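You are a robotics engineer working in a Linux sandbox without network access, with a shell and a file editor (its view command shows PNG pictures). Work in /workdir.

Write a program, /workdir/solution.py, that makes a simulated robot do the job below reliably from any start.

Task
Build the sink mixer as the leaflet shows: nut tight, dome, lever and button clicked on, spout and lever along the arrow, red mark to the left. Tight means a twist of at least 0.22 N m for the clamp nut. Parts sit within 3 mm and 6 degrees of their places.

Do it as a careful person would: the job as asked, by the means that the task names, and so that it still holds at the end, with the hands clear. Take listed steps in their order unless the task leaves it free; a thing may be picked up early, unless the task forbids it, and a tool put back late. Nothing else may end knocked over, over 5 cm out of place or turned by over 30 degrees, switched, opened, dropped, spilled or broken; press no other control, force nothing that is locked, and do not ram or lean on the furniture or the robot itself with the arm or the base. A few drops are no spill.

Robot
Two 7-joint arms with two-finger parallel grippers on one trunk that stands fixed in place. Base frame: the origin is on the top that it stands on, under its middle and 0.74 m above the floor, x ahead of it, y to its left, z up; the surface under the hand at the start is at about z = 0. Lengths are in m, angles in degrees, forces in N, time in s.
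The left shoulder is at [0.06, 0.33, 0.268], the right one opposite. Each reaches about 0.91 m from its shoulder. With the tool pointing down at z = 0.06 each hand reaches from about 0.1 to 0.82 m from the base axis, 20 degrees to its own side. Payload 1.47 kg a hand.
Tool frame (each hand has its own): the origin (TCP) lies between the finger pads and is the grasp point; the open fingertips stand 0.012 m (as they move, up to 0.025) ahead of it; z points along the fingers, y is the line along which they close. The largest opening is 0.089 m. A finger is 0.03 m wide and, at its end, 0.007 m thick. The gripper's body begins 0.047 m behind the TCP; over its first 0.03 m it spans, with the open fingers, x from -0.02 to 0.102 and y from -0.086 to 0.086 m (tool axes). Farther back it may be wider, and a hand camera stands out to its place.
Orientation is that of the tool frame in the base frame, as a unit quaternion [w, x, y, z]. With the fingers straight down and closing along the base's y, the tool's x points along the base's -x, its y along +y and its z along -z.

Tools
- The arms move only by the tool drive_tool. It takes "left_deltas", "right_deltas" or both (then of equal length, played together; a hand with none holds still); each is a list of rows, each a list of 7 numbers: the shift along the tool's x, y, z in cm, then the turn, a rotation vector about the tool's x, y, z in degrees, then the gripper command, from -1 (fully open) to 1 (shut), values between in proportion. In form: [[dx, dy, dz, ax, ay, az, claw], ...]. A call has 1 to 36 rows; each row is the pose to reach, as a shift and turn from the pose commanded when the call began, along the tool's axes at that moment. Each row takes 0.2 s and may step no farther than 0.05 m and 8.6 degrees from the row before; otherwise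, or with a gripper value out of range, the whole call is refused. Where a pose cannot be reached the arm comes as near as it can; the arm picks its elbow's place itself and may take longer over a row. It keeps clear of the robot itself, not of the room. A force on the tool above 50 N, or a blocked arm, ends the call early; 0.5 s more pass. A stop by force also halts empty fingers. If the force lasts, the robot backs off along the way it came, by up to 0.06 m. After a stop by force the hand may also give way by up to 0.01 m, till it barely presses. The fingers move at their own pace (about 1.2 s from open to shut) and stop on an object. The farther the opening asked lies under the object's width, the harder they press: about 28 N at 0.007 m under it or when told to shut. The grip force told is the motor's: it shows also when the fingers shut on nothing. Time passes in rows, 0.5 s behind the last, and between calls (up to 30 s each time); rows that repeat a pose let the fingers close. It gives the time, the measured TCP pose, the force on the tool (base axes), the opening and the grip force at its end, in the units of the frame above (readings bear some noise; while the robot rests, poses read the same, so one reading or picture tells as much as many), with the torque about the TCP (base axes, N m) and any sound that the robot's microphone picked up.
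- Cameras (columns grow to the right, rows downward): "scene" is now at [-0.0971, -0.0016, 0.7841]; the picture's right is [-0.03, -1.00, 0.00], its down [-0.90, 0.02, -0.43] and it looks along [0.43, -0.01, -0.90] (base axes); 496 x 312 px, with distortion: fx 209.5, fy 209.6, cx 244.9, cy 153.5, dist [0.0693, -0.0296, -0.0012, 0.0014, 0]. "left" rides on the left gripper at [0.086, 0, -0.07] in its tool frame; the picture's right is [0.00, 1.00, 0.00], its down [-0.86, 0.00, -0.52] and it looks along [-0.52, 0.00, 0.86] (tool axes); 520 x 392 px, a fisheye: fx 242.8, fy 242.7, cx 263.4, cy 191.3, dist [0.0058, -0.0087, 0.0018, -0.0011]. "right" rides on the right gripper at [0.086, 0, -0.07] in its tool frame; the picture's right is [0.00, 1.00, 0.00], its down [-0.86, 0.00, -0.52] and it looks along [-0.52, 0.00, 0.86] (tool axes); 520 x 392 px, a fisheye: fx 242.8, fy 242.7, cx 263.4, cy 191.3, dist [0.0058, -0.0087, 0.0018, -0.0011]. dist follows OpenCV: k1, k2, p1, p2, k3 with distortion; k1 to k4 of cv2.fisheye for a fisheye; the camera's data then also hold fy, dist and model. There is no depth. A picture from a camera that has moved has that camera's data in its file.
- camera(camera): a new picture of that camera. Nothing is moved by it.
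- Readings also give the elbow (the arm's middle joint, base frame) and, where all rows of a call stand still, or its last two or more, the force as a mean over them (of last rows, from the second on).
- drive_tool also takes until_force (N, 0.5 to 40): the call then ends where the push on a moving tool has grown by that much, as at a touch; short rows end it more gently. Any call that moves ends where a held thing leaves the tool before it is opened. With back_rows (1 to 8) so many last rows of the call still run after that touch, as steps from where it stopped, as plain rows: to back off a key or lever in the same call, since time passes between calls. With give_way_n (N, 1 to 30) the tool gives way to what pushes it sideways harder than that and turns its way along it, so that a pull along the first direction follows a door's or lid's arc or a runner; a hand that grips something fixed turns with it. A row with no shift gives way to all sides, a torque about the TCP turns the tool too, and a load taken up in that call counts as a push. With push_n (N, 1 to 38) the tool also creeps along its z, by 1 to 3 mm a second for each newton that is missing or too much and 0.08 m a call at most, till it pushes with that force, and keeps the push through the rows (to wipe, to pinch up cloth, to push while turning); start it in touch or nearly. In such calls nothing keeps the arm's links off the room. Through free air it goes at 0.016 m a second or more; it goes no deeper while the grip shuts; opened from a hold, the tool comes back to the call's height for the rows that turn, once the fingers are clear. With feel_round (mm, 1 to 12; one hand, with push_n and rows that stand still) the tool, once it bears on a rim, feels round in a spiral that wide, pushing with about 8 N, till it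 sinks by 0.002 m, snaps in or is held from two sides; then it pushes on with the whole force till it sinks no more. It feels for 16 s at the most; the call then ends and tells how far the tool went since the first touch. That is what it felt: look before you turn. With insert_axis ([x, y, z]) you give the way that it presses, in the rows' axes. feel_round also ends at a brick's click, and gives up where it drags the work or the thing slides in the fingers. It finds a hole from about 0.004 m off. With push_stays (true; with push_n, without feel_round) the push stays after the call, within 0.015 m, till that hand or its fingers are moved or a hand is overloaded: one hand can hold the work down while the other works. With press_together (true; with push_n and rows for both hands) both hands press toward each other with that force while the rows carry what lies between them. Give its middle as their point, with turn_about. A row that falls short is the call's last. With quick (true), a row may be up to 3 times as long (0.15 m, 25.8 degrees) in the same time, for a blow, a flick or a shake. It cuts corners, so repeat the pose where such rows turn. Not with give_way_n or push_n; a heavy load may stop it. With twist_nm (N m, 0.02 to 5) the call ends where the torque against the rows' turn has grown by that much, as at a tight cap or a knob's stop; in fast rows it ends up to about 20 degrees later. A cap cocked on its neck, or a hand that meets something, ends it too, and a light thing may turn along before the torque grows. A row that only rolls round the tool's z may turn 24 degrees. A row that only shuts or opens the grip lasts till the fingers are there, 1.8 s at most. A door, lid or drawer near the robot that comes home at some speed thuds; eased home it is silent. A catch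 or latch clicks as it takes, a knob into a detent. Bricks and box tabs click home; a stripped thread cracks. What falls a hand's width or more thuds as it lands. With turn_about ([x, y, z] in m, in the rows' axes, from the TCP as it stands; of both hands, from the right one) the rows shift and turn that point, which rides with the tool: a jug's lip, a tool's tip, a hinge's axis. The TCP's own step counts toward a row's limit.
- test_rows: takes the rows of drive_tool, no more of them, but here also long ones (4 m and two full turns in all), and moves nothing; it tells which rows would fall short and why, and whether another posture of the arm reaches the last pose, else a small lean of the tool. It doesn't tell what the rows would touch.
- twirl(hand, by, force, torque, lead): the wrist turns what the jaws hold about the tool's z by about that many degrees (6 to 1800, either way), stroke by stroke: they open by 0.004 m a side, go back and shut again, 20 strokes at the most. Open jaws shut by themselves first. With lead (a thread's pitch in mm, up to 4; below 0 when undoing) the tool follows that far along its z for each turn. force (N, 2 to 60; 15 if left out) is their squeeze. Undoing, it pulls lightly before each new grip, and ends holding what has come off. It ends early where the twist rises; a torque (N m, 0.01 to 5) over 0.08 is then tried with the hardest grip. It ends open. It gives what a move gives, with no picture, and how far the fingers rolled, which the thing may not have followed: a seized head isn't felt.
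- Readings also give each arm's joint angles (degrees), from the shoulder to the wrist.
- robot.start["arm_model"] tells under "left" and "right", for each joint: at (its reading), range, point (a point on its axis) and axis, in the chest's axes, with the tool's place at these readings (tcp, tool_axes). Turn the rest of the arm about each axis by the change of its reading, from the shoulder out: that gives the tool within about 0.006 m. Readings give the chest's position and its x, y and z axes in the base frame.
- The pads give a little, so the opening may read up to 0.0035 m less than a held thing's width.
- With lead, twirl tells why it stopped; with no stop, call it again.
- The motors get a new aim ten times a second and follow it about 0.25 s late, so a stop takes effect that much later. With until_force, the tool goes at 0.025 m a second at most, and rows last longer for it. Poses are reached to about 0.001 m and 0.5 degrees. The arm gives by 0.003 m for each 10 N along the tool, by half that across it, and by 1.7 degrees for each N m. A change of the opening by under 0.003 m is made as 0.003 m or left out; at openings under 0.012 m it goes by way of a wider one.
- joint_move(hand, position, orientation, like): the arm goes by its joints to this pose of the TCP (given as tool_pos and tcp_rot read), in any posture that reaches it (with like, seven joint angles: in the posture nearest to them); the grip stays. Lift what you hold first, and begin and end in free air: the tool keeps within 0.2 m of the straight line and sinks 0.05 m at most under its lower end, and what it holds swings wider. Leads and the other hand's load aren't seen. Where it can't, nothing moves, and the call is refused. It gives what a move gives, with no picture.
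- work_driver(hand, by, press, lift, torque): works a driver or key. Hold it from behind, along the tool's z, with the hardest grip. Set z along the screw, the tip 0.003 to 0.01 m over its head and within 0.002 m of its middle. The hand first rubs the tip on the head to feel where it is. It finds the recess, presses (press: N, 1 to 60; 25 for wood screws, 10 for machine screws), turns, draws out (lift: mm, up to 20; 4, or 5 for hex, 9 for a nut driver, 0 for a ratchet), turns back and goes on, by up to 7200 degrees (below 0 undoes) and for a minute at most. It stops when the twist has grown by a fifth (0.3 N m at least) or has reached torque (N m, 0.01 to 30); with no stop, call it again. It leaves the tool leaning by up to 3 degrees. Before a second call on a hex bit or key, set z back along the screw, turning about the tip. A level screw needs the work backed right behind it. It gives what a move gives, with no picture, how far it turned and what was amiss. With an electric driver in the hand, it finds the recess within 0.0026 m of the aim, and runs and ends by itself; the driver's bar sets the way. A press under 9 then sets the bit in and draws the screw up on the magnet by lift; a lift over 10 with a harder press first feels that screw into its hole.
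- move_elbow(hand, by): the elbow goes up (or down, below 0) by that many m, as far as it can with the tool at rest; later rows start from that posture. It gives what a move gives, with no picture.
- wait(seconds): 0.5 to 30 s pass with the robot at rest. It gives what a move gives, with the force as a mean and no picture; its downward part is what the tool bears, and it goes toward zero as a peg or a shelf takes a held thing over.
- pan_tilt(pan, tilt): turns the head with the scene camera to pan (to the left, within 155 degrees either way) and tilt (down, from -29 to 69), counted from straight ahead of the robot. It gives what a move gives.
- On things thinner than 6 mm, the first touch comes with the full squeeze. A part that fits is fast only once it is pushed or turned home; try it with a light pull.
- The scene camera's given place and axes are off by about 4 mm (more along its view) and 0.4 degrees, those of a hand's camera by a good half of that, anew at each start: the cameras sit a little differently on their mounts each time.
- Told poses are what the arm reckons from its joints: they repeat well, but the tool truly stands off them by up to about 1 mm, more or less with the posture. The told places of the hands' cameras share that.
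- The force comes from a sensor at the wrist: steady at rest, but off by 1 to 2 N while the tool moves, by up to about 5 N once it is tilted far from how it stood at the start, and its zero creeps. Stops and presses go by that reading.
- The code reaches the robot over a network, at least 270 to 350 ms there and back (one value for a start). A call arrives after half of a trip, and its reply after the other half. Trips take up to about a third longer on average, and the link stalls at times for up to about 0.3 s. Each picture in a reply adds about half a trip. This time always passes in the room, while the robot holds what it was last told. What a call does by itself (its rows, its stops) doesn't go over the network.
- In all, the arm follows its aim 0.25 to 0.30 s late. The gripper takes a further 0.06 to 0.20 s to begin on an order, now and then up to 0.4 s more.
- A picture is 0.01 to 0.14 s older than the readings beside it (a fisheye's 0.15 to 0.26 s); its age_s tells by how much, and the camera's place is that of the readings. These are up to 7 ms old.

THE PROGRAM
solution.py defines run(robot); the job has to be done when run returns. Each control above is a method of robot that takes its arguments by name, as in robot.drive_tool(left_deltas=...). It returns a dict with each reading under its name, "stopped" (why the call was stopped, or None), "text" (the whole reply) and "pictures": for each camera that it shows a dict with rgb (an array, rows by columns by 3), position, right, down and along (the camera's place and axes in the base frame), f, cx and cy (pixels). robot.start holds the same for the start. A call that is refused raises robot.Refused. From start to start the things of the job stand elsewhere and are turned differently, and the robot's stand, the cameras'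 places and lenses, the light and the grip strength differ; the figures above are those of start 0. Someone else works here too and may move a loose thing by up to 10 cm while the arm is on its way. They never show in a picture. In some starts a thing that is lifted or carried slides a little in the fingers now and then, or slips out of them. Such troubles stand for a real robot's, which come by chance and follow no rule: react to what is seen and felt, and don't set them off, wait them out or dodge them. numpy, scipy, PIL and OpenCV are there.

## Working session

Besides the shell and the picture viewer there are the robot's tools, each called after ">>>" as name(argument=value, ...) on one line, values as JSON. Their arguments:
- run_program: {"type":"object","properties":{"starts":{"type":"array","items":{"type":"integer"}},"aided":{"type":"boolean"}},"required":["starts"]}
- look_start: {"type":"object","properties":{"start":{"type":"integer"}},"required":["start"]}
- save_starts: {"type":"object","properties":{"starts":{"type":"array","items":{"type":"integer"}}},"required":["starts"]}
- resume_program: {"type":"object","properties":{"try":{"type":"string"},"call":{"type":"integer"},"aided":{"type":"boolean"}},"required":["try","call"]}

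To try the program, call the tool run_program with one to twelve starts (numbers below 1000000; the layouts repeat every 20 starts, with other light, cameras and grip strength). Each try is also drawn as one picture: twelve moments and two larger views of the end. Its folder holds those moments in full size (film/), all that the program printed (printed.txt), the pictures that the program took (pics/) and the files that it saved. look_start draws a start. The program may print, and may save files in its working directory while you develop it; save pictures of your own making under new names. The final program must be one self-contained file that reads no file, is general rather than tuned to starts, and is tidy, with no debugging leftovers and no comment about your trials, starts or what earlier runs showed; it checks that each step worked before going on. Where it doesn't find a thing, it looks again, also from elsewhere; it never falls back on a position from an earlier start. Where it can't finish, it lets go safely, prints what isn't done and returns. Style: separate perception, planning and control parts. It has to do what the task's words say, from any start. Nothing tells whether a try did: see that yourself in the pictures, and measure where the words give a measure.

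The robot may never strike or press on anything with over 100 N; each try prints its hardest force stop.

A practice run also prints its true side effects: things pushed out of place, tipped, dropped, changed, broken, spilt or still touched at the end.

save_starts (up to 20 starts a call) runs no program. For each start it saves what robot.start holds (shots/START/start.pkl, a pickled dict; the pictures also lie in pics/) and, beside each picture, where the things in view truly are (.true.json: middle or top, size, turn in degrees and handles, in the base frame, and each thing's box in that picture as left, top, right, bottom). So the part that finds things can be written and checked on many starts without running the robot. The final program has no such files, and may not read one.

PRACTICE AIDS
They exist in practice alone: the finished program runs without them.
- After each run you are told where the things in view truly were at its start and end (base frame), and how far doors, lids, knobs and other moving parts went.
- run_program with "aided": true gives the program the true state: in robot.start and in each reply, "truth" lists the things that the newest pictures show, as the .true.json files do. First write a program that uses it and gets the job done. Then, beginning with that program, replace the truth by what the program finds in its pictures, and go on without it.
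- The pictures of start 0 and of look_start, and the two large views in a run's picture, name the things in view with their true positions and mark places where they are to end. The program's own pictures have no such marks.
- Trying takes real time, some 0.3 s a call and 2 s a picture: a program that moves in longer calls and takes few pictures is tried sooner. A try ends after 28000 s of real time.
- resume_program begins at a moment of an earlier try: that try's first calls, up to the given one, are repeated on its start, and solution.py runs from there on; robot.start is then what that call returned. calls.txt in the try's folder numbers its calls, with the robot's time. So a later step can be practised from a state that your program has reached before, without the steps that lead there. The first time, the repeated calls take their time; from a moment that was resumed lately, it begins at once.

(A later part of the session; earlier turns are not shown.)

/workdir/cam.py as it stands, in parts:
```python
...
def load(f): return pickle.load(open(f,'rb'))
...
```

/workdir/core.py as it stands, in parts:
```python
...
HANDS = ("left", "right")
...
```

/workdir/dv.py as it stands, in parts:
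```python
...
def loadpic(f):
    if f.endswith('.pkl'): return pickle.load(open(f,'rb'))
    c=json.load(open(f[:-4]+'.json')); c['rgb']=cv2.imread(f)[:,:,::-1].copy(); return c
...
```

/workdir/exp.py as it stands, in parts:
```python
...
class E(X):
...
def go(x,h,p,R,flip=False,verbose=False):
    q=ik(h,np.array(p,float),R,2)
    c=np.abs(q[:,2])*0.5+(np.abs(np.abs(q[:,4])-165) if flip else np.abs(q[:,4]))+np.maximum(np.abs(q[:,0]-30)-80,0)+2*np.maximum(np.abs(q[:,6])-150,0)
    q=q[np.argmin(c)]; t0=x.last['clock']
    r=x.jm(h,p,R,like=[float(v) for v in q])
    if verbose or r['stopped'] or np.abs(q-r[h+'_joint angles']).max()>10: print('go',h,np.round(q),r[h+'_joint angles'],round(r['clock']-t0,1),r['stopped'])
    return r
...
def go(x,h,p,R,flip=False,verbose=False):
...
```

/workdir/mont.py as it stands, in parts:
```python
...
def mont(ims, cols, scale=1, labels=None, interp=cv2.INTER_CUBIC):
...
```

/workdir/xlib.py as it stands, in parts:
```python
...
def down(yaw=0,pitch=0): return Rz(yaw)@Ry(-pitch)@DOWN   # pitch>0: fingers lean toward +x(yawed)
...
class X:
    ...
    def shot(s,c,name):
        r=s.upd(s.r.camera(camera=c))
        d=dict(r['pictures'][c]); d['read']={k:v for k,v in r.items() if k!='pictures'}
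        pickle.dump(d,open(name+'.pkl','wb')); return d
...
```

```bash
cd /workdir && cat exp.py && cat xlib.py && cat sh.py shf.py && cat solution.py | head -80
```

```text
from kin import *
import json
B=np.array([0.3597,0.0503]); BYAW=-0.5
def tip(w): return np.sqrt(0.055**2-(w/2-0.0089)**2)-0.0298
class E(X):
    def __init__(s,robot):
        super().__init__(robot); s.model=pickle.load(open('/workdir/shots/0/start.pkl','rb'))['arm_model']
        if 'left_tool_pos' not in s.last: s.upd(robot.wait(seconds=0.5))
    def show(s,h,tag=''):
        l=s.last; snd=[t for t in l['text'].split('\n') if ':' not in t or t.split(':')[0] not in KNOWN]
        print(tag,l['clock'],l[h+'_tool_pos'],'F',l[h+'_wrist_force'],'M',l[h+'_moment'],'w',l[h+'_width'],l[h+'_grip_force'],[t[:200] for t in snd if not t.startswith('stopped in row') and 'joints allow' not in t] or '')
    def move(s,h,p,R=None,g=None,step=0.04,astep=8,n=None,hold=0,**kw):
        for _ in range(5):
            rows=s.rows(h,p,R,g,step,astep,n)
            more=len(rows)>36
            rows=(rows+[rows[-1]]*hold)[:36]
            r=s.upd(s.r.drive_tool(**{h+'_deltas':rows},**kw))
            if r['stopped'] or not more: break
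        return r
    def truth(s,name):
        r=s.r.camera(camera='scene')
        return [t for t in r['truth'] if t['name']==name]
    def pick(s,h,xy,yaw,ztip,w,name,opening=0.014):
        z=ztip+tip(w)
        s.grip(h,min(w+opening,0.0887))
        go(s,h,[*xy,0.2],down(yaw),flip=np.hypot(xy[0]-0.06,abs(xy[1])-0.33)<0.24)
        s.move(h,[*xy,z+0.03],down(yaw)); s.shot(h,name+'_pre')
        s.move(h,[*xy,z],down(yaw),step=0.01,hold=1); s.show(h,'down')
        s.grip(h,g=1); s.show(h,'grip'); assert s.last[h+'_width']>w-0.006; s.shot(h,name+'_grip')
        s.move(h,[*xy,0.21],down(yaw)); s.show(h,'lifted'); s.shot(h,name+'_up')
    def fix(s,h,p,R):
        s.move(h,p,R,hold=1); s.move(h,p,R,hold=1)
    def still(s,h,n,**kw):
        return s.upd(s.r.drive_tool(**{h+'_deltas':[[0,0,0,0,0,0,s.g[h]]]*n},**kw))
KNOWN={'clock','chest position','chest axes','head pan, tilt'}|{h+'_'+k for h in('left','right') for k in 'tool_pos,tcp_rot,wrist_force,moment,width,grip_force,joint angles,elbow,mean force'.split(',')}
from ik import ik,wrap
def go(x,h,p,R,flip=False,verbose=False):
    q=ik(h,np.array(p,float),R,2)
    c=np.abs(q[:,2])*0.5+(np.abs(np.abs(q[:,4])-165) if flip else np.abs(q[:,4]))+np.maximum(np.abs(q[:,0]-30)-80,0)+2*np.maximum(np.abs(q[:,6])-150,0)
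    q=q[np.argmin(c)]; t0=x.last['clock']
    r=x.jm(h,p,R,like=[float(v) for v in q])
    if verbose or r['stopped'] or np.abs(q-r[h+'_joint angles']).max()>10: print('go',h,np.round(q),r[h+'_joint angles'],round(r['clock']-t0,1),r['stopped'])
    return r
def pickx(x,h,xy,yaw,ztip,w,name,opening=0.014,flip=False,zup=0.21):
    z=ztip+tip(w)
    x.grip(h,min(w+opening,0.0887))
    if flip:
        S=np.array([0.06,0.33 if h=='left' else -0.33]); d=np.array(xy)-S; d/=np.linalg.norm(d)
        go(x,h,[*(S+0.3*d),0.22],down(yaw),flip=True,verbose=True)
        x.move(h,[*xy,0.12],down(yaw)); x.show(h,'near')
    else: go(x,h,[*xy,0.2],down(yaw))
    x.move(h,[*xy,z+0.03],down(yaw)); x.shot(h,name+'_pre')
    x.move(h,[*xy,z],down(yaw),step=0.01,hold=1); x.show(h,'down')
    assert np.linalg.norm(x.pose(h)[0]-[*xy,z])<0.003
    x.grip(h,g=1); x.show(h,'grip'); assert x.last[h+'_width']>w-0.006; x.shot(h,name+'_grip')
    if flip:
        x.move(h,[*xy,0.12],down(yaw)); x.move(h,[*(S+0.3*d),zup],down(yaw))
    else: x.move(h,[*xy,zup],down(yaw))
    x.show(h,'lifted'); x.shot(h,name+'_up')
from ik import fk
def jgo(x,h,q,maxstep=45,verbose=False):
    q0=np.array(x.last[h+'_joint angles']); n=int(np.ceil(np.abs(q-q0).max()/maxstep))
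    P=fk(h,q0+np.linspace(0,1,30)[:,None]*(q-q0))[0]; print('path min z',P[:,2].min().round(3),'max x',P[:,0].max().round(3))
    for k in range(1,n+1):
        qi=q0+(q-q0)*k/n; p,R,_,_=fk(h,qi); t0=x.last['clock']
        r=x.jm(h,p[0],R[0],like=[float(v) for v in qi])
        if verbose or r['stopped'] or np.abs(qi-r[h+'_joint angles']).max()>10: print('go',h,np.round(qi),r[h+'_joint angles'],round(r['clock']-t0,1),r['stopped'])
def go(x,h,p,R,flip=False,verbose=False):
    q=ik(h,np.array(p,float),R,2)
    c=np.abs(q[:,2])*0.5+(np.abs(np.abs(q[:,4])-165) if flip else np.abs(q[:,4]))+np.maximum(np.abs(q[:,0]-30)-80,0)+2*np.maximum(np.abs(q[:,6])-150,0)
    q=q[np.argmin(c)]; t0=x.last['clock']
    try:
        r=x.jm(h,p,R,like=[float(v) for v in q])
        if verbose or r['stopped'] or np.abs(q-r[h+'_joint angles']).max()>10: print('go',h,np.round(q),r[h+'_joint angles'],round(r['clock']-t0,1),r['stopped'])
    except x.r.Refused:
        jgo(x,h,q,verbose=True)
def inhand(x,h,name,tag=''):
    r=x.r.camera(camera=h); p,R=x.pose(h)
    ts=[t for t in r['truth'] if t['name']==name]
    if not ts: print(tag,'not seen'); return
    t=min(ts,key=lambda t:np.linalg.norm(np.array(t['centre'])-p))
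    print(tag,'in hand',(R.T@(np.array(t['centre'])-p)*1000).round(1),{k:v for k,v in t.items() if k not in('name','box','box_px')})
    return t
def ax(t,d):
    a=np.radians(t['yaw']-90); return np.array(t['centre'][:2])-d*np.array([np.cos(a),np.sin(a)])
def rel(x,h,d,n=1,hold=0,**kw):
    p,R=x.pose(h); v=R.T@np.array(d,float)*100
    rows=[[*map(float,v*k/n),0,0,0,x.g[h]] for k in range(1,n+1)]
    return x.upd(x.r.drive_tool(**{h+'_deltas':rows+[rows[-1]]*hold},**kw))
def jgo(x,h,q,verbose=False,depth=0):
    q0=np.array(x.last[h+'_joint angles']); p,R,_,_=fk(h,q)
    try:
        r=x.jm(h,p[0],R[0],like=[float(v) for v in q])
        if verbose: print('ok',q0.round(),q.round(),r[h+'_joint angles'])
    except x.r.Refused as e:
        print('refused',q0.round(),q.round(),p.round(3),e)
        if np.abs(q-q0).max()<8: raise
        jgo(x,h,(q+q0)/2,verbose); jgo(x,h,q,verbose)
import numpy as np, pickle, os
from scipy.spatial.transform import Rotation as Rot
def q2R(q): return Rot.from_quat([q[1],q[2],q[3],q[0]]).as_matrix()
def R2q(R):
    x,y,z,w=Rot.from_matrix(R).as_quat(); return [float(w),float(x),float(y),float(z)]
DOWN=np.diag([-1.,1,-1])
def Rz(d): return Rot.from_euler('z',d,degrees=True).as_matrix()
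def Ry(d): return Rot.from_euler('y',d,degrees=True).as_matrix()
def Rx(d): return Rot.from_euler('x',d,degrees=True).as_matrix()
def down(yaw=0,pitch=0): return Rz(yaw)@Ry(-pitch)@DOWN   # pitch>0: fingers lean toward +x(yawed)
CAM=np.array([0.086,0,-0.07]); ALONG=np.array([-0.5175,0,0.8557])
def claw(w): return float(np.clip(1-2*w/0.0887,-1,1))
class X:
    def __init__(s,robot):
        s.r=robot; s.last=dict(robot.start); s.g={'left':-1.,'right':-1.}; s.log=[]
    def upd(s,r):
        s.last.update({k:v for k,v in r.items()}); return r
    def pose(s,h): return np.array(s.last[h+'_tool_pos'],float), q2R(s.last[h+'_tcp_rot'])
    def rows(s,h,p,R,g=None,step=0.04,astep=8,n=None):
        p0,R0=s.pose(h)
        if R is None: R=R0
        d=R0.T@(np.array(p)-p0); rv=Rot.from_matrix(R0.T@R).as_rotvec(degrees=True)
        n=n or max(1,int(np.ceil(max(np.linalg.norm(d)/step,np.linalg.norm(rv)/astep))))
        if g is not None: s.g[h]=g
        return [[*map(float,d*100*k/n),*map(float,rv*k/n),s.g[h]] for k in range(1,n+1)]
    def move(s,h,p,R=None,g=None,step=0.04,astep=8,n=None,hold=0,**kw):
        for _ in range(5):
            rows=s.rows(h,p,R,g,step,astep,n)
            more=len(rows)>36
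            rows=(rows+[rows[-1]]*hold)[:36]
            r=s.upd(s.r.drive_tool(**{h+'_deltas':rows},**kw))
            if r['stopped'] or not more: break
        if r['stopped']: print('stopped',r['stopped'])
        return r
    def grip(s,h,w=None,g=None):
        s.g[h]=claw(w) if g is None else g
        r=s.upd(s.r.drive_tool(**{h+'_deltas':[[0,0,0,0,0,0,s.g[h]]]}))
        return r
    def jm(s,h,p,R,**kw):
        return s.upd(s.r.joint_move(hand=h,position=[float(v) for v in p],orientation=R2q(R),**kw))
    def shot(s,c,name):
        r=s.upd(s.r.camera(camera=c))
        d=dict(r['pictures'][c]); d['read']={k:v for k,v in r.items() if k!='pictures'}
        pickle.dump(d,open(name+'.pkl','wb')); return d
    def look(s,h,target,dist,R,name=None,**kw):
        p=np.array(target)-R@(CAM+ALONG*dist)
        s.move(h,p,R,**kw)
        if name: return s.shot(h,name)
    def show(s,h,tag=''):
        l=s.last
        print(tag,'t',l['clock'],h,l[h+'_tool_pos'],l[h+'_tcp_rot'],'F',l[h+'_wrist_force'],'M',l[h+'_moment'],'w',l[h+'_width'],l[h+'_grip_force'],'q',l[h+'_joint angles'])
import sys,glob,os
from cam import *
from mont import mont
d=sorted(glob.glob(f'runs/{int(sys.argv[1]):03d}_*'))[0]
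fs=sorted(glob.glob(d+'/*.pkl'),key=os.path.getmtime)
if len(sys.argv)>2: fs=[f for f in fs if any(k in os.path.basename(f) for k in sys.argv[2:])]
ims=[gain(load(f)['rgb'][120:350,133:393][::-1,::-1,::-1],1.3) for f in fs]
cv2.imwrite('v/m.png',mont(ims,min(len(ims),5),1.5,[os.path.basename(f) for f in fs]))
import sys,glob,os
from cam import *
from mont import mont
d=sorted(glob.glob(f'runs/{int(sys.argv[1]):03d}_*'))[0]
fs=sorted(glob.glob(d+'/*.pkl'),key=os.path.getmtime)
if len(sys.argv)>2: fs=[f for f in fs if any(k in os.path.basename(f) for k in sys.argv[2:])]
ims=[gain(load(f)['rgb'][0:360,93:433][::-1,::-1,::-1],1.3) for f in fs]
cv2.imwrite('v/m.png',mont(ims,min(len(ims),4),1.4,[os.path.basename(f) for f in fs]))
import sys; sys.path.insert(0,'/workdir')
from exp import *
def run(robot):
    x=E(robot); h='right'; x.g[h]=-1; x.g['left']=-0.5
    x.grip(h,g=-1)
    k=0
    x.move(h,[0.36,-0.1,0.3],down(-90,0)); x.move(h,[0.36,-0.1,0.3],down(0,0)); x.move(h,[0.36,-0.1,0.3],down(40,0))
    for tgt,dist,yaw,pitch in [([*B,0.17],0.17,50,15),([*B,0.18],0.17,70,55),([*B,0.14],0.17,70,55),([*B,0.07],0.18,70,45),([0.25,0.05,0.11],0.19,75,55),([0.27,0.05,0.15],0.2,70,30)]:
        x.look(h,tgt,dist,down(yaw,pitch),f'side{k}'); x.show(h,'look'); k+=1
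```

```bash
cd /workdir && cat mont.py; ls runs | tr '\n' ' '; ls shots/0 shots/0/pics; python3 -c "
import json
t=json.load(open('shots/0/pics/'+sorted(__import__('os').listdir('shots/0/pics'))[-1]))
print(t)
"; python3 -c "
import cv2,numpy as np
from mont import mont
ims=[cv2.imread(f'shots/{s}/pics/000_scene.png') for s in (0,2,4,5,9,19)]
cv2.imwrite('v/m.png',mont(ims,3,1.3,['0','2','4','5','9','19']))
"
```

```text
import sys, cv2, numpy as np
def mont(ims, cols, scale=1, labels=None, interp=cv2.INTER_CUBIC):
    ims=[cv2.resize(i,None,fx=scale,fy=scale,interpolation=interp) if scale!=1 else i.copy() for i in ims]
    h=max(i.shape[0] for i in ims); w=max(i.shape[1] for i in ims)
    rows=(len(ims)+cols-1)//cols
    out=np.zeros((rows*h,cols*w,3),np.uint8)
    for k,i in enumerate(ims):
        if i.ndim==2: i=cv2.cvtColor(i,cv2.COLOR_GRAY2BGR)
        r,c=divmod(k,cols)
        out[r*h:r*h+i.shape[0],c*w:c*w+i.shape[1]]=i
        if labels: cv2.putText(out,str(labels[k]),(c*w+3,r*h+14),cv2.FONT_HERSHEY_SIMPLEX,0.45,(0,255,255),1)
    return out
if __name__=='__main__':
    out=sys.argv[1]; cols=int(sys.argv[2]); sc=float(sys.argv[3]); fs=sys.argv[4:]
    cv2.imwrite(out,mont([cv2.imread(f) for f in fs],cols,sc,[f.split('/')[-1] for f in fs]))
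002_start0 003_start0 004_start0 005_start0 006_start0 007_start0 008_start0 009_start8 010_start0 011_start0 012_start0 013_start0 014_start0 015_start0 016_start0 017_start0 018_start0 019_start0 020_start0 021_start0 022_start0 023_start0 024_start0 025_start0 026_start0 027_start0 028_start0 029_start0 030_start0 031_start0 032_start0 shots/0:
pics
start.pkl

shots/0/pics:
000_left.json
000_left.png
000_left.true.json
000_right.json
000_right.png
000_right.true.json
000_scene.json
000_scene.png
000_scene.true.json
{'time_s': 0.0, 'things': [{'name': 'base ring', 'centre': [0.189, 0.269, 0.005], 'size': [0.058, 0.058, 0.01], 'yaw': 114.0, 'tilt': 0, 'foot_top_z': [0.0, 0.01], 'box': [167, 169, 182, 183]}, {'name': 'slip ring', 'centre': [0.324, 0.41, 0.021], 'size': [0.05, 0.05, 0.005], 'yaw': -75.0, 'tilt': 0, 'foot_top_z': [0.018, 0.023], 'box': [136, 139, 149, 150]}, {'name': 'swivel spout', 'centre': [0.495, 0.35, 0.021], 'size': [0.05, 0.197, 0.042], 'yaw': -177.0, 'tilt': 0, 'foot_top_z': [0.0, 0.042], 'box': [139, 102, 187, 117]}, {'name': 'slip ring', 'centre': [0.347, 0.323, 0.021], 'size': [0.05, 0.05, 0.005], 'yaw': -75.0, 'tilt': 0, 'foot_top_z': [0.018, 0.023], 'box': [159, 134, 171, 145]}, {'name': 'tap cartridge', 'centre': [0.241, -0.167, 0.033], 'size': [0.035, 0.038, 0.066], 'yaw': -170.0, 'tilt': 0, 'foot_top_z': [0.0, 0.066], 'box': [279, 153, 289, 165]}, {'name': 'clamp nut', 'centre': [0.318, -0.307, 0.011], 'size': [0.05, 0.05, 0.022], 'yaw': -8.0, 'tilt': 0, 'foot_top_z': [0.0, 0.022], 'box': [308, 138, 321, 150]}, {'name': 'dome cover', 'centre': [0.119, -0.143, 0.008], 'size': [0.05, 0.05, 0.016], 'yaw': -8.0, 'tilt': 0, 'foot_top_z': [0.0, 0.017], 'box': [274, 184, 287, 198]}, {'name': 'tap lever', 'centre': [0.379, -0.15, 0.014], 'size': [0.044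, 0.127, 0.027], 'yaw': -106.0, 'tilt': 0, 'foot_top_z': [0.0, 0.027], 'box': [271, 117, 283, 143]}, {'name': 'index button', 'centre': [0.314, -0.24, 0.008], 'size': [0.016, 0.016, 0.016], 'yaw': 18.0, 'tilt': 0, 'foot_top_z': [0.0, 0.016]}, {'name': 'mixer leaflet', 'centre': [0.662, 0.045, 0.133], 'size': [0.42, 0.193, 0.265], 'yaw': -91.0, 'tilt': 0, 'foot_top_z': [0.0, 0.265], 'box': [180, 23, 283, 100]}, {'name': 'ring rest', 'centre': [0.335, 0.367, 0.012], 'size': [0.18, 0.07, 0.024], 'yaw': -75.0, 'tilt': 0, 'foot_top_z': [0.0, 0.024], 'box': [132, 132, 178, 157]}]}
```

View /workdir/start0/pics/000_scene.png

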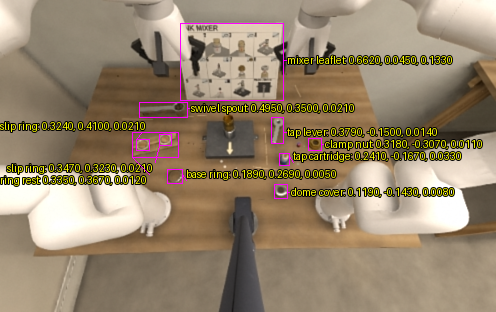

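View /workdir/v/m.png

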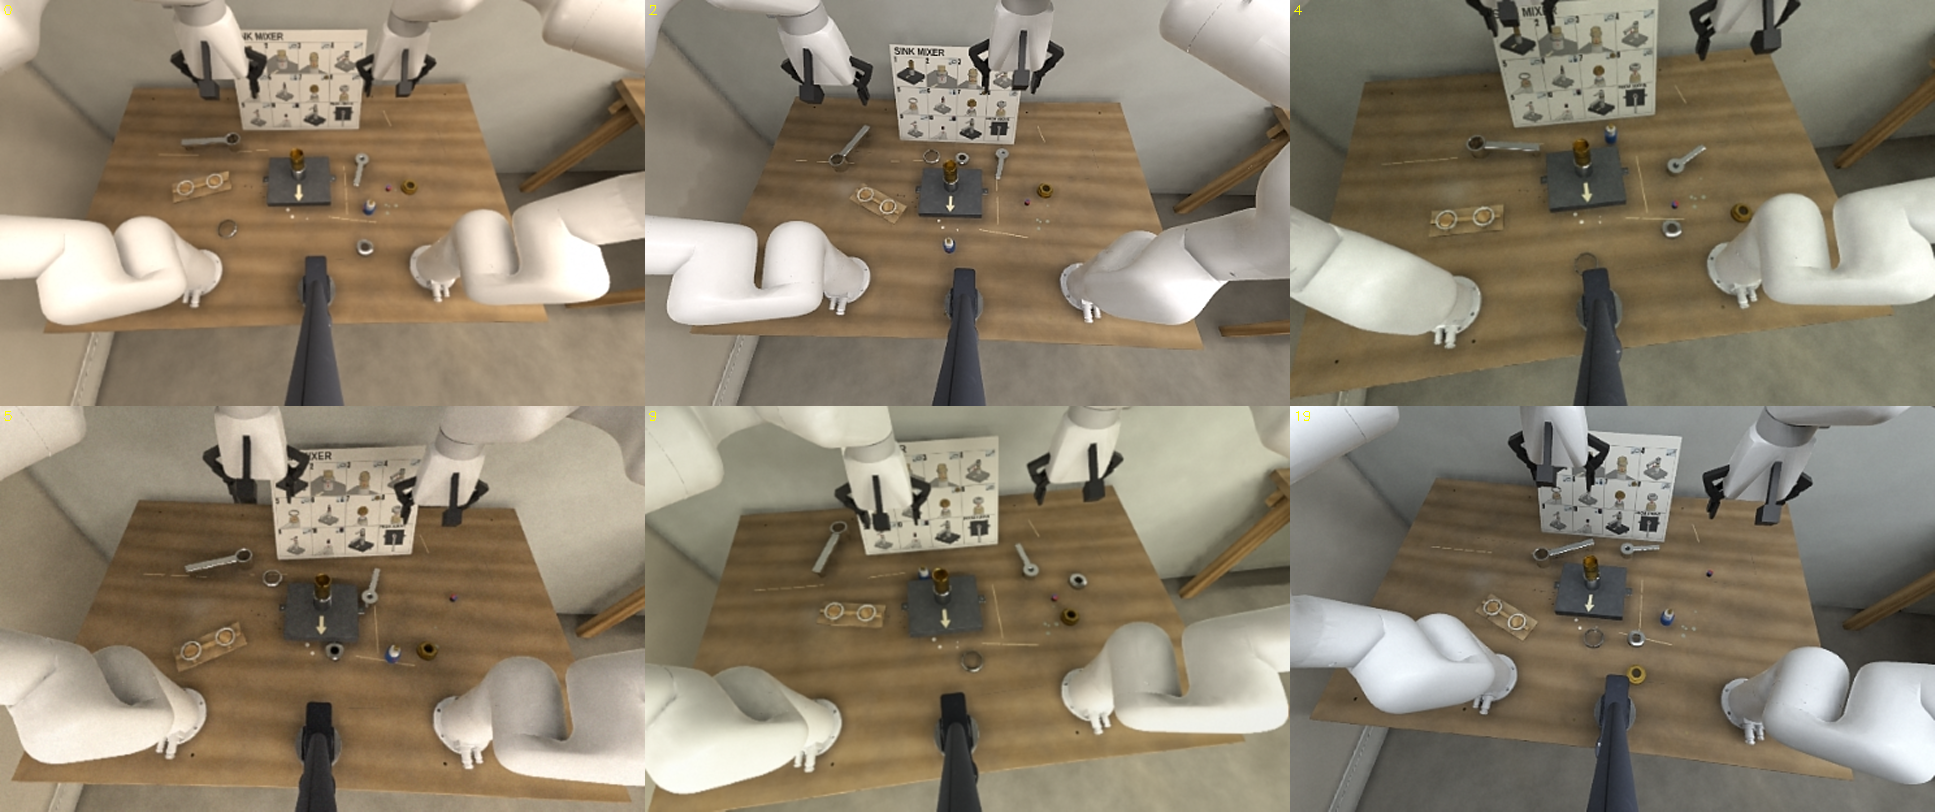

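```bash
cd /workdir && python3 - <<'E'
import json,glob
for s in range(20):
    T={}
    for f in glob.glob(f'shots/{s}/pics/*.true.json'):
        for t in json.load(open(f))['things']:
            T[(t['name'],tuple(t['centre']))]=t
    print(s,' | '.join(f"{n.split()[0][:4] if n.split()[0]!='tap' else n.split()[1][:4]} {c[0]:.2f},{c[1]:.2f}"+(f" {t['yaw']:.0f}" if n in('swivel spout','tap lever','ring rest') else '') for (n,c),t in sorted(T.items()) if n!='slip ring'))
E
ls runs/004_start0 runs/006_start0
```

```text
0 base 0.19,0.27 | clam 0.32,-0.31 | dome 0.12,-0.14 | inde 0.31,-0.24 | mixe 0.66,0.04 | ring 0.34,0.37 -75 | swiv 0.49,0.35 -177 | cart 0.24,-0.17 | leve 0.38,-0.15 -106
1 base 0.17,-0.08 | clam 0.23,-0.39 | dome 0.29,-0.25 | inde 0.41,-0.24 | mixe 0.65,-0.08 | ring 0.25,0.16 -66 | swiv 0.47,0.16 -9 | cart 0.48,-0.12 | leve 0.48,-0.31 -15
2 base 0.49,0.13 | clam 0.36,-0.26 | dome 0.49,0.02 | inde 0.32,-0.20 | mixe 0.66,0.04 | ring 0.30,0.29 -118 | swiv 0.51,0.41 65 | cart 0.16,0.05 | leve 0.46,-0.12 -100
3 base 0.16,0.25 | clam 0.19,-0.36 | dome 0.33,0.10 | inde 0.32,-0.22 | mixe 0.61,-0.04 | ring 0.33,0.26 -84 | swiv 0.42,0.17 -180 | cart 0.11,-0.07 | leve 0.34,-0.35 -11
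4 base 0.11,0.02 | clam 0.20,-0.39 | dome 0.17,-0.20 | inde 0.24,-0.23 | mixe 0.64,-0.02 | swiv 0.46,0.21 -10 | cart 0.47,-0.09 | leve 0.37,-0.28 31
5 base 0.46,0.15 | clam 0.24,-0.28 | dome 0.23,-0.04 | inde 0.40,-0.38 | mixe 0.65,-0.06 | ring 0.24,0.29 -63 | swiv 0.49,0.31 -162 | cart 0.22,-0.19 | leve 0.43,-0.15 74
6 base 0.14,0.11 | clam 0.20,-0.41 | dome 0.46,-0.07 | inde 0.30,-0.30 | mixe 0.61,-0.06 | ring 0.26,0.20 -96 | swiv 0.42,0.19 8 | cart 0.07,-0.16 | leve 0.42,-0.26 21
7 base 0.48,0.30 | clam 0.28,-0.47 | dome 0.26,-0.28 | inde 0.29,-0.34 | ring 0.24,0.16 -55 | swiv 0.49,0.01 12 | cart 0.18,-0.11 | leve 0.46,-0.32 -62
8 base 0.16,-0.05 | clam 0.24,-0.43 | dome 0.21,-0.26 | inde 0.25,-0.33 | mixe 0.61,-0.05 | ring 0.29,0.21 -77 | swiv 0.47,0.30 -72 | cart 0.17,-0.16 | leve 0.39,-0.23 -89
9 base 0.17,-0.06 | clam 0.27,-0.35 | dome 0.38,-0.40 | inde 0.33,-0.32 | mixe 0.66,0.02 | ring 0.35,0.26 -101 | swiv 0.58,0.33 -109 | cart 0.45,0.05 | leve 0.47,-0.26 101
10 base 0.47,0.14 | clam 0.28,-0.26 | dome 0.19,0.10 | inde 0.22,-0.29 | mixe 0.65,-0.01 | ring 0.32,0.30 -106 | swiv 0.46,0.32 2 | cart 0.49,-0.09 | leve 0.40,-0.22 -139
11 base 0.23,0.19 | clam 0.17,-0.26 | dome 0.47,-0.11 | inde 0.36,-0.34 | mixe 0.64,0.06 | ring 0.34,0.31 -90 | swiv 0.46,0.29 11 | cart 0.22,-0.15 | leve 0.39,-0.23 -171
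12 base 0.20,-0.04 | clam 0.28,-0.37 | dome 0.50,-0.05 | inde 0.26,-0.21 | mixe 0.65,-0.10 | ring 0.39,0.25 -122 | swiv 0.55,0.26 158 | cart 0.22,0.09 | leve 0.42,-0.29 -180
13 base 0.17,0.17 | clam 0.07,-0.20 | dome 0.39,-0.22 | inde 0.24,-0.21 | mixe 0.61,0.05 | ring 0.32,0.34 -102 | swiv 0.44,0.27 9 | cart 0.13,0.03 | leve 0.42,-0.08 116
14 base 0.45,0.40 | clam 0.35,-0.22 | dome 0.24,-0.15 | inde 0.48,-0.34 | mixe 0.66,0.02 | ring 0.23,0.27 -52 | swiv 0.47,0.18 5 | cart 0.16,-0.20 | leve 0.48,-0.19 168
15 base 0.20,-0.01 | clam 0.29,-0.20 | dome 0.16,-0.14 | inde 0.27,-0.28 | mixe 0.64,-0.03 | ring 0.25,0.20 -123 | swiv 0.48,0.27 0 | cart 0.48,-0.02 | leve 0.41,-0.23 -46
16 base 0.18,-0.06 | clam 0.28,-0.42 | dome 0.32,-0.33 | inde 0.47,-0.41 | mixe 0.62,0.00 | ring 0.29,0.17 -76 | swiv 0.46,0.20 -9 | cart 0.31,-0.21 | leve 0.53,-0.29 120
17 base 0.14,0.16 | clam 0.24,-0.11 | dome 0.46,-0.23 | inde 0.32,-0.17 | mixe 0.60,0.07 | ring 0.29,0.36 -84 | swiv 0.50,0.46 38 | cart 0.15,-0.05 | leve 0.42,-0.12 -155
18 base 0.48,0.09 | clam 0.28,-0.34 | dome 0.48,-0.06 | inde 0.36,-0.39 | mixe 0.64,-0.07 | ring 0.24,0.24 -79 | swiv 0.56,0.27 -120 | cart 0.42,-0.14 | leve 0.27,-0.18 -70
19 base 0.20,0.08 | clam 0.10,-0.05 | dome 0.20,-0.04 | inde 0.45,-0.26 | mixe 0.66,0.09 | swiv 0.48,0.20 24 | cart 0.27,-0.13 | leve 0.51,-0.04 9
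runs/004_start0:
base0.pkl
base1.pkl
base2.pkl
button0.pkl
button1.pkl
button2.pkl
calls.txt
cart0.pkl
cart1.pkl
cart2.pkl
cart3.pkl
dome0.pkl
dome1.pkl
dome2.pkl
film
film.png
lever0.pkl
lever1.pkl
lever2.pkl
nut0.pkl
nut1.pkl
nut2.pkl
pics
printed.txt
rest0.pkl
rest1.pkl
rest2.pkl
rest3.pkl
slip0.pkl
slip1.pkl
solution.py
spout0.pkl
spout1.pkl
spout2.pkl
spout3.pkl
spoutb0.pkl

runs/006_start0:
calls.txt
film
film.png
left00.pkl
left01.pkl
left10.pkl
left11.pkl
left20.pkl
left21.pkl
left30.pkl
left31.pkl
leftside.pkl
pics
printed.txt
right00.pkl
right01.pkl
right10.pkl
right11.pkl
right20.pkl
right21.pkl
right30.pkl
right31.pkl
rightside.pkl
solution.py
```

```bash
cd /workdir && cp solution.py old/sol032.py && cat > solution.py <<'E'
import sys; sys.path.insert(0,'/workdir')
from exp import *
import io,contextlib
def run(robot):
    x=E(robot)
    for h,s in (('left',1),('right',-1)):
        with contextlib.redirect_stdout(io.StringIO()): go(x,h,[0.30,s*0.5,0.33],down(0))
    for h,s in (('left',1),('right',-1)):
        k=0
        for p,yaw in [((0.44,0.27,0.28),0),((0.33,0.22,0.28),180),((0.34,0.30,0.28),90),((0.30,0.08,0.28),-90),
                      ((0.36,0,0.22),-90),((0.36,0,0.22),0),((0.36,0,0.22),90),((0.36,0,0.22),180)]:
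            go(x,h,[p[0],s*p[1],p[2]],down(s*yaw)); x.shot(h,f'{h}{k}'); k+=1
            print(h,k,x.last['clock'],x.last[h+'_joint angles'])
        go(x,h,[0.30,s*0.5,0.33],down(0))
E
```

```text
(no output)
```

>>> run_program(starts=[4], aided=true)

```text
start 4: the program ran to its end; ended at 98 s after 36 calls; force stops 0; side effects: none; picture: runs/033_start4/film.png
truly, at the start (base frame, m): base ring middle [0.112, 0.02, 0.005], turned 7.0 degrees; slip ring middle [0.265, 0.354, 0.021], turned -91.0 degrees; swivel spout middle [0.463, 0.212, 0.021], turned -10.0 degrees; slip ring middle [0.264, 0.264, 0.021], turned -91.0 degrees; tap cartridge middle [0.474, -0.086, 0.033], turned 118.0 degrees; clamp nut middle [0.196, -0.389, 0.011], turned -4.0 degrees; dome cover middle [0.174, -0.202, 0.008], turned -94.0 degrees; tap lever middle [0.367, -0.283, 0.014], turned 31.0 degrees; index button middle [0.239, -0.225, 0.008], turned 98.0 degrees; mixer leaflet middle [0.641, -0.021, 0.133], turned -91.0 degrees
truly, at the end (base frame, m): base ring middle [0.112, 0.02, 0.005], turned 7.0 degrees; slip ring middle [0.265, 0.354, 0.021], turned -91.0 degrees; swivel spout middle [0.463, 0.212, 0.021], turned -10.0 degrees; slip ring middle [0.264, 0.264, 0.021], turned -91.0 degrees; tap cartridge middle [0.474, -0.086, 0.033], turned 118.0 degrees; clamp nut middle [0.196, -0.389, 0.011], turned -4.0 degrees; dome cover middle [0.174, -0.202, 0.008], turned -94.0 degrees; tap lever middle [0.367, -0.283, 0.014], turned 31.0 degrees; index button middle [0.239, -0.225, 0.008], turned 98.0 degrees; ring rest middle [0.264, 0.309, 0.012], turned -91.0 degrees
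left 1 20.4 [14.7, -18.1, -5.0, 126.7, -1.8, 71.3, -169.3]
left 2 26.1 [22.0, -37.3, 0.2, 141.1, 0.1, 76.2, 22.0]
left 3 29.8 [7.0, -39.4, -0.8, 142.4, -0.4, 77.1, -83.3]
left 4 35.8 [44.1, -25.6, 1.9, 133.0, 0.7, 72.6, 135.4]
left 5 38.0 [51.1, -3.9, -3.4, 122.7, 0.0, 61.2, 137.4]
left 6 45.0 [53.1, -3.8, -5.3, 122.6, -0.4, 61.2, -132.1]
left 7 48.5 [48.7, -3.7, -0.9, 122.5, -0.1, 61.3, -42.3]
left 8 52.0 [44.4, -3.9, 3.2, 122.6, 0.4, 61.3, 47.5]
right 1 62.7 [15.8, -18.0, -6.1, 126.6, -1.9, 71.5, -169.2]
right 2 68.1 [21.8, -37.3, 0.3, 141.1, 0.1, 76.2, 22.0]
right 3 71.9 [6.8, -39.5, -0.7, 142.4, -0.4, 77.1, -83.6]
right 4 77.9 [44.3, -25.4, 1.7, 132.8, 0.5, 72.7, 135.6]
right 5 80.0 [50.4, -3.6, -2.6, 122.3, -0.2, 61.6, 137.6]
right 6 87.0 [52.4, -4.0, -4.5, 122.9, -0.4, 60.9, -132.0]
right 7 90.5 [47.9, -3.8, -0.1, 122.6, -0.1, 61.3, -42.1]
right 8 93.8 [43.6, -3.8, 3.9, 122.6, 0.5, 61.3, 47.2]
```

```bash
cd /workdir && python3 - <<'E'
from dv import *
ims=[loadpic(f'runs/033_start4/{h}{k}.pkl')['rgb'][...,::-1] for h in HANDS for k in (0,1,2,3,5,7)]
cv2.imwrite('v/m.png',mont(ims,4,0.95,[f'{h}{k}' for h in HANDS for k in (0,1,2,3,5,7)]))
E
```

```text
(no output)
```

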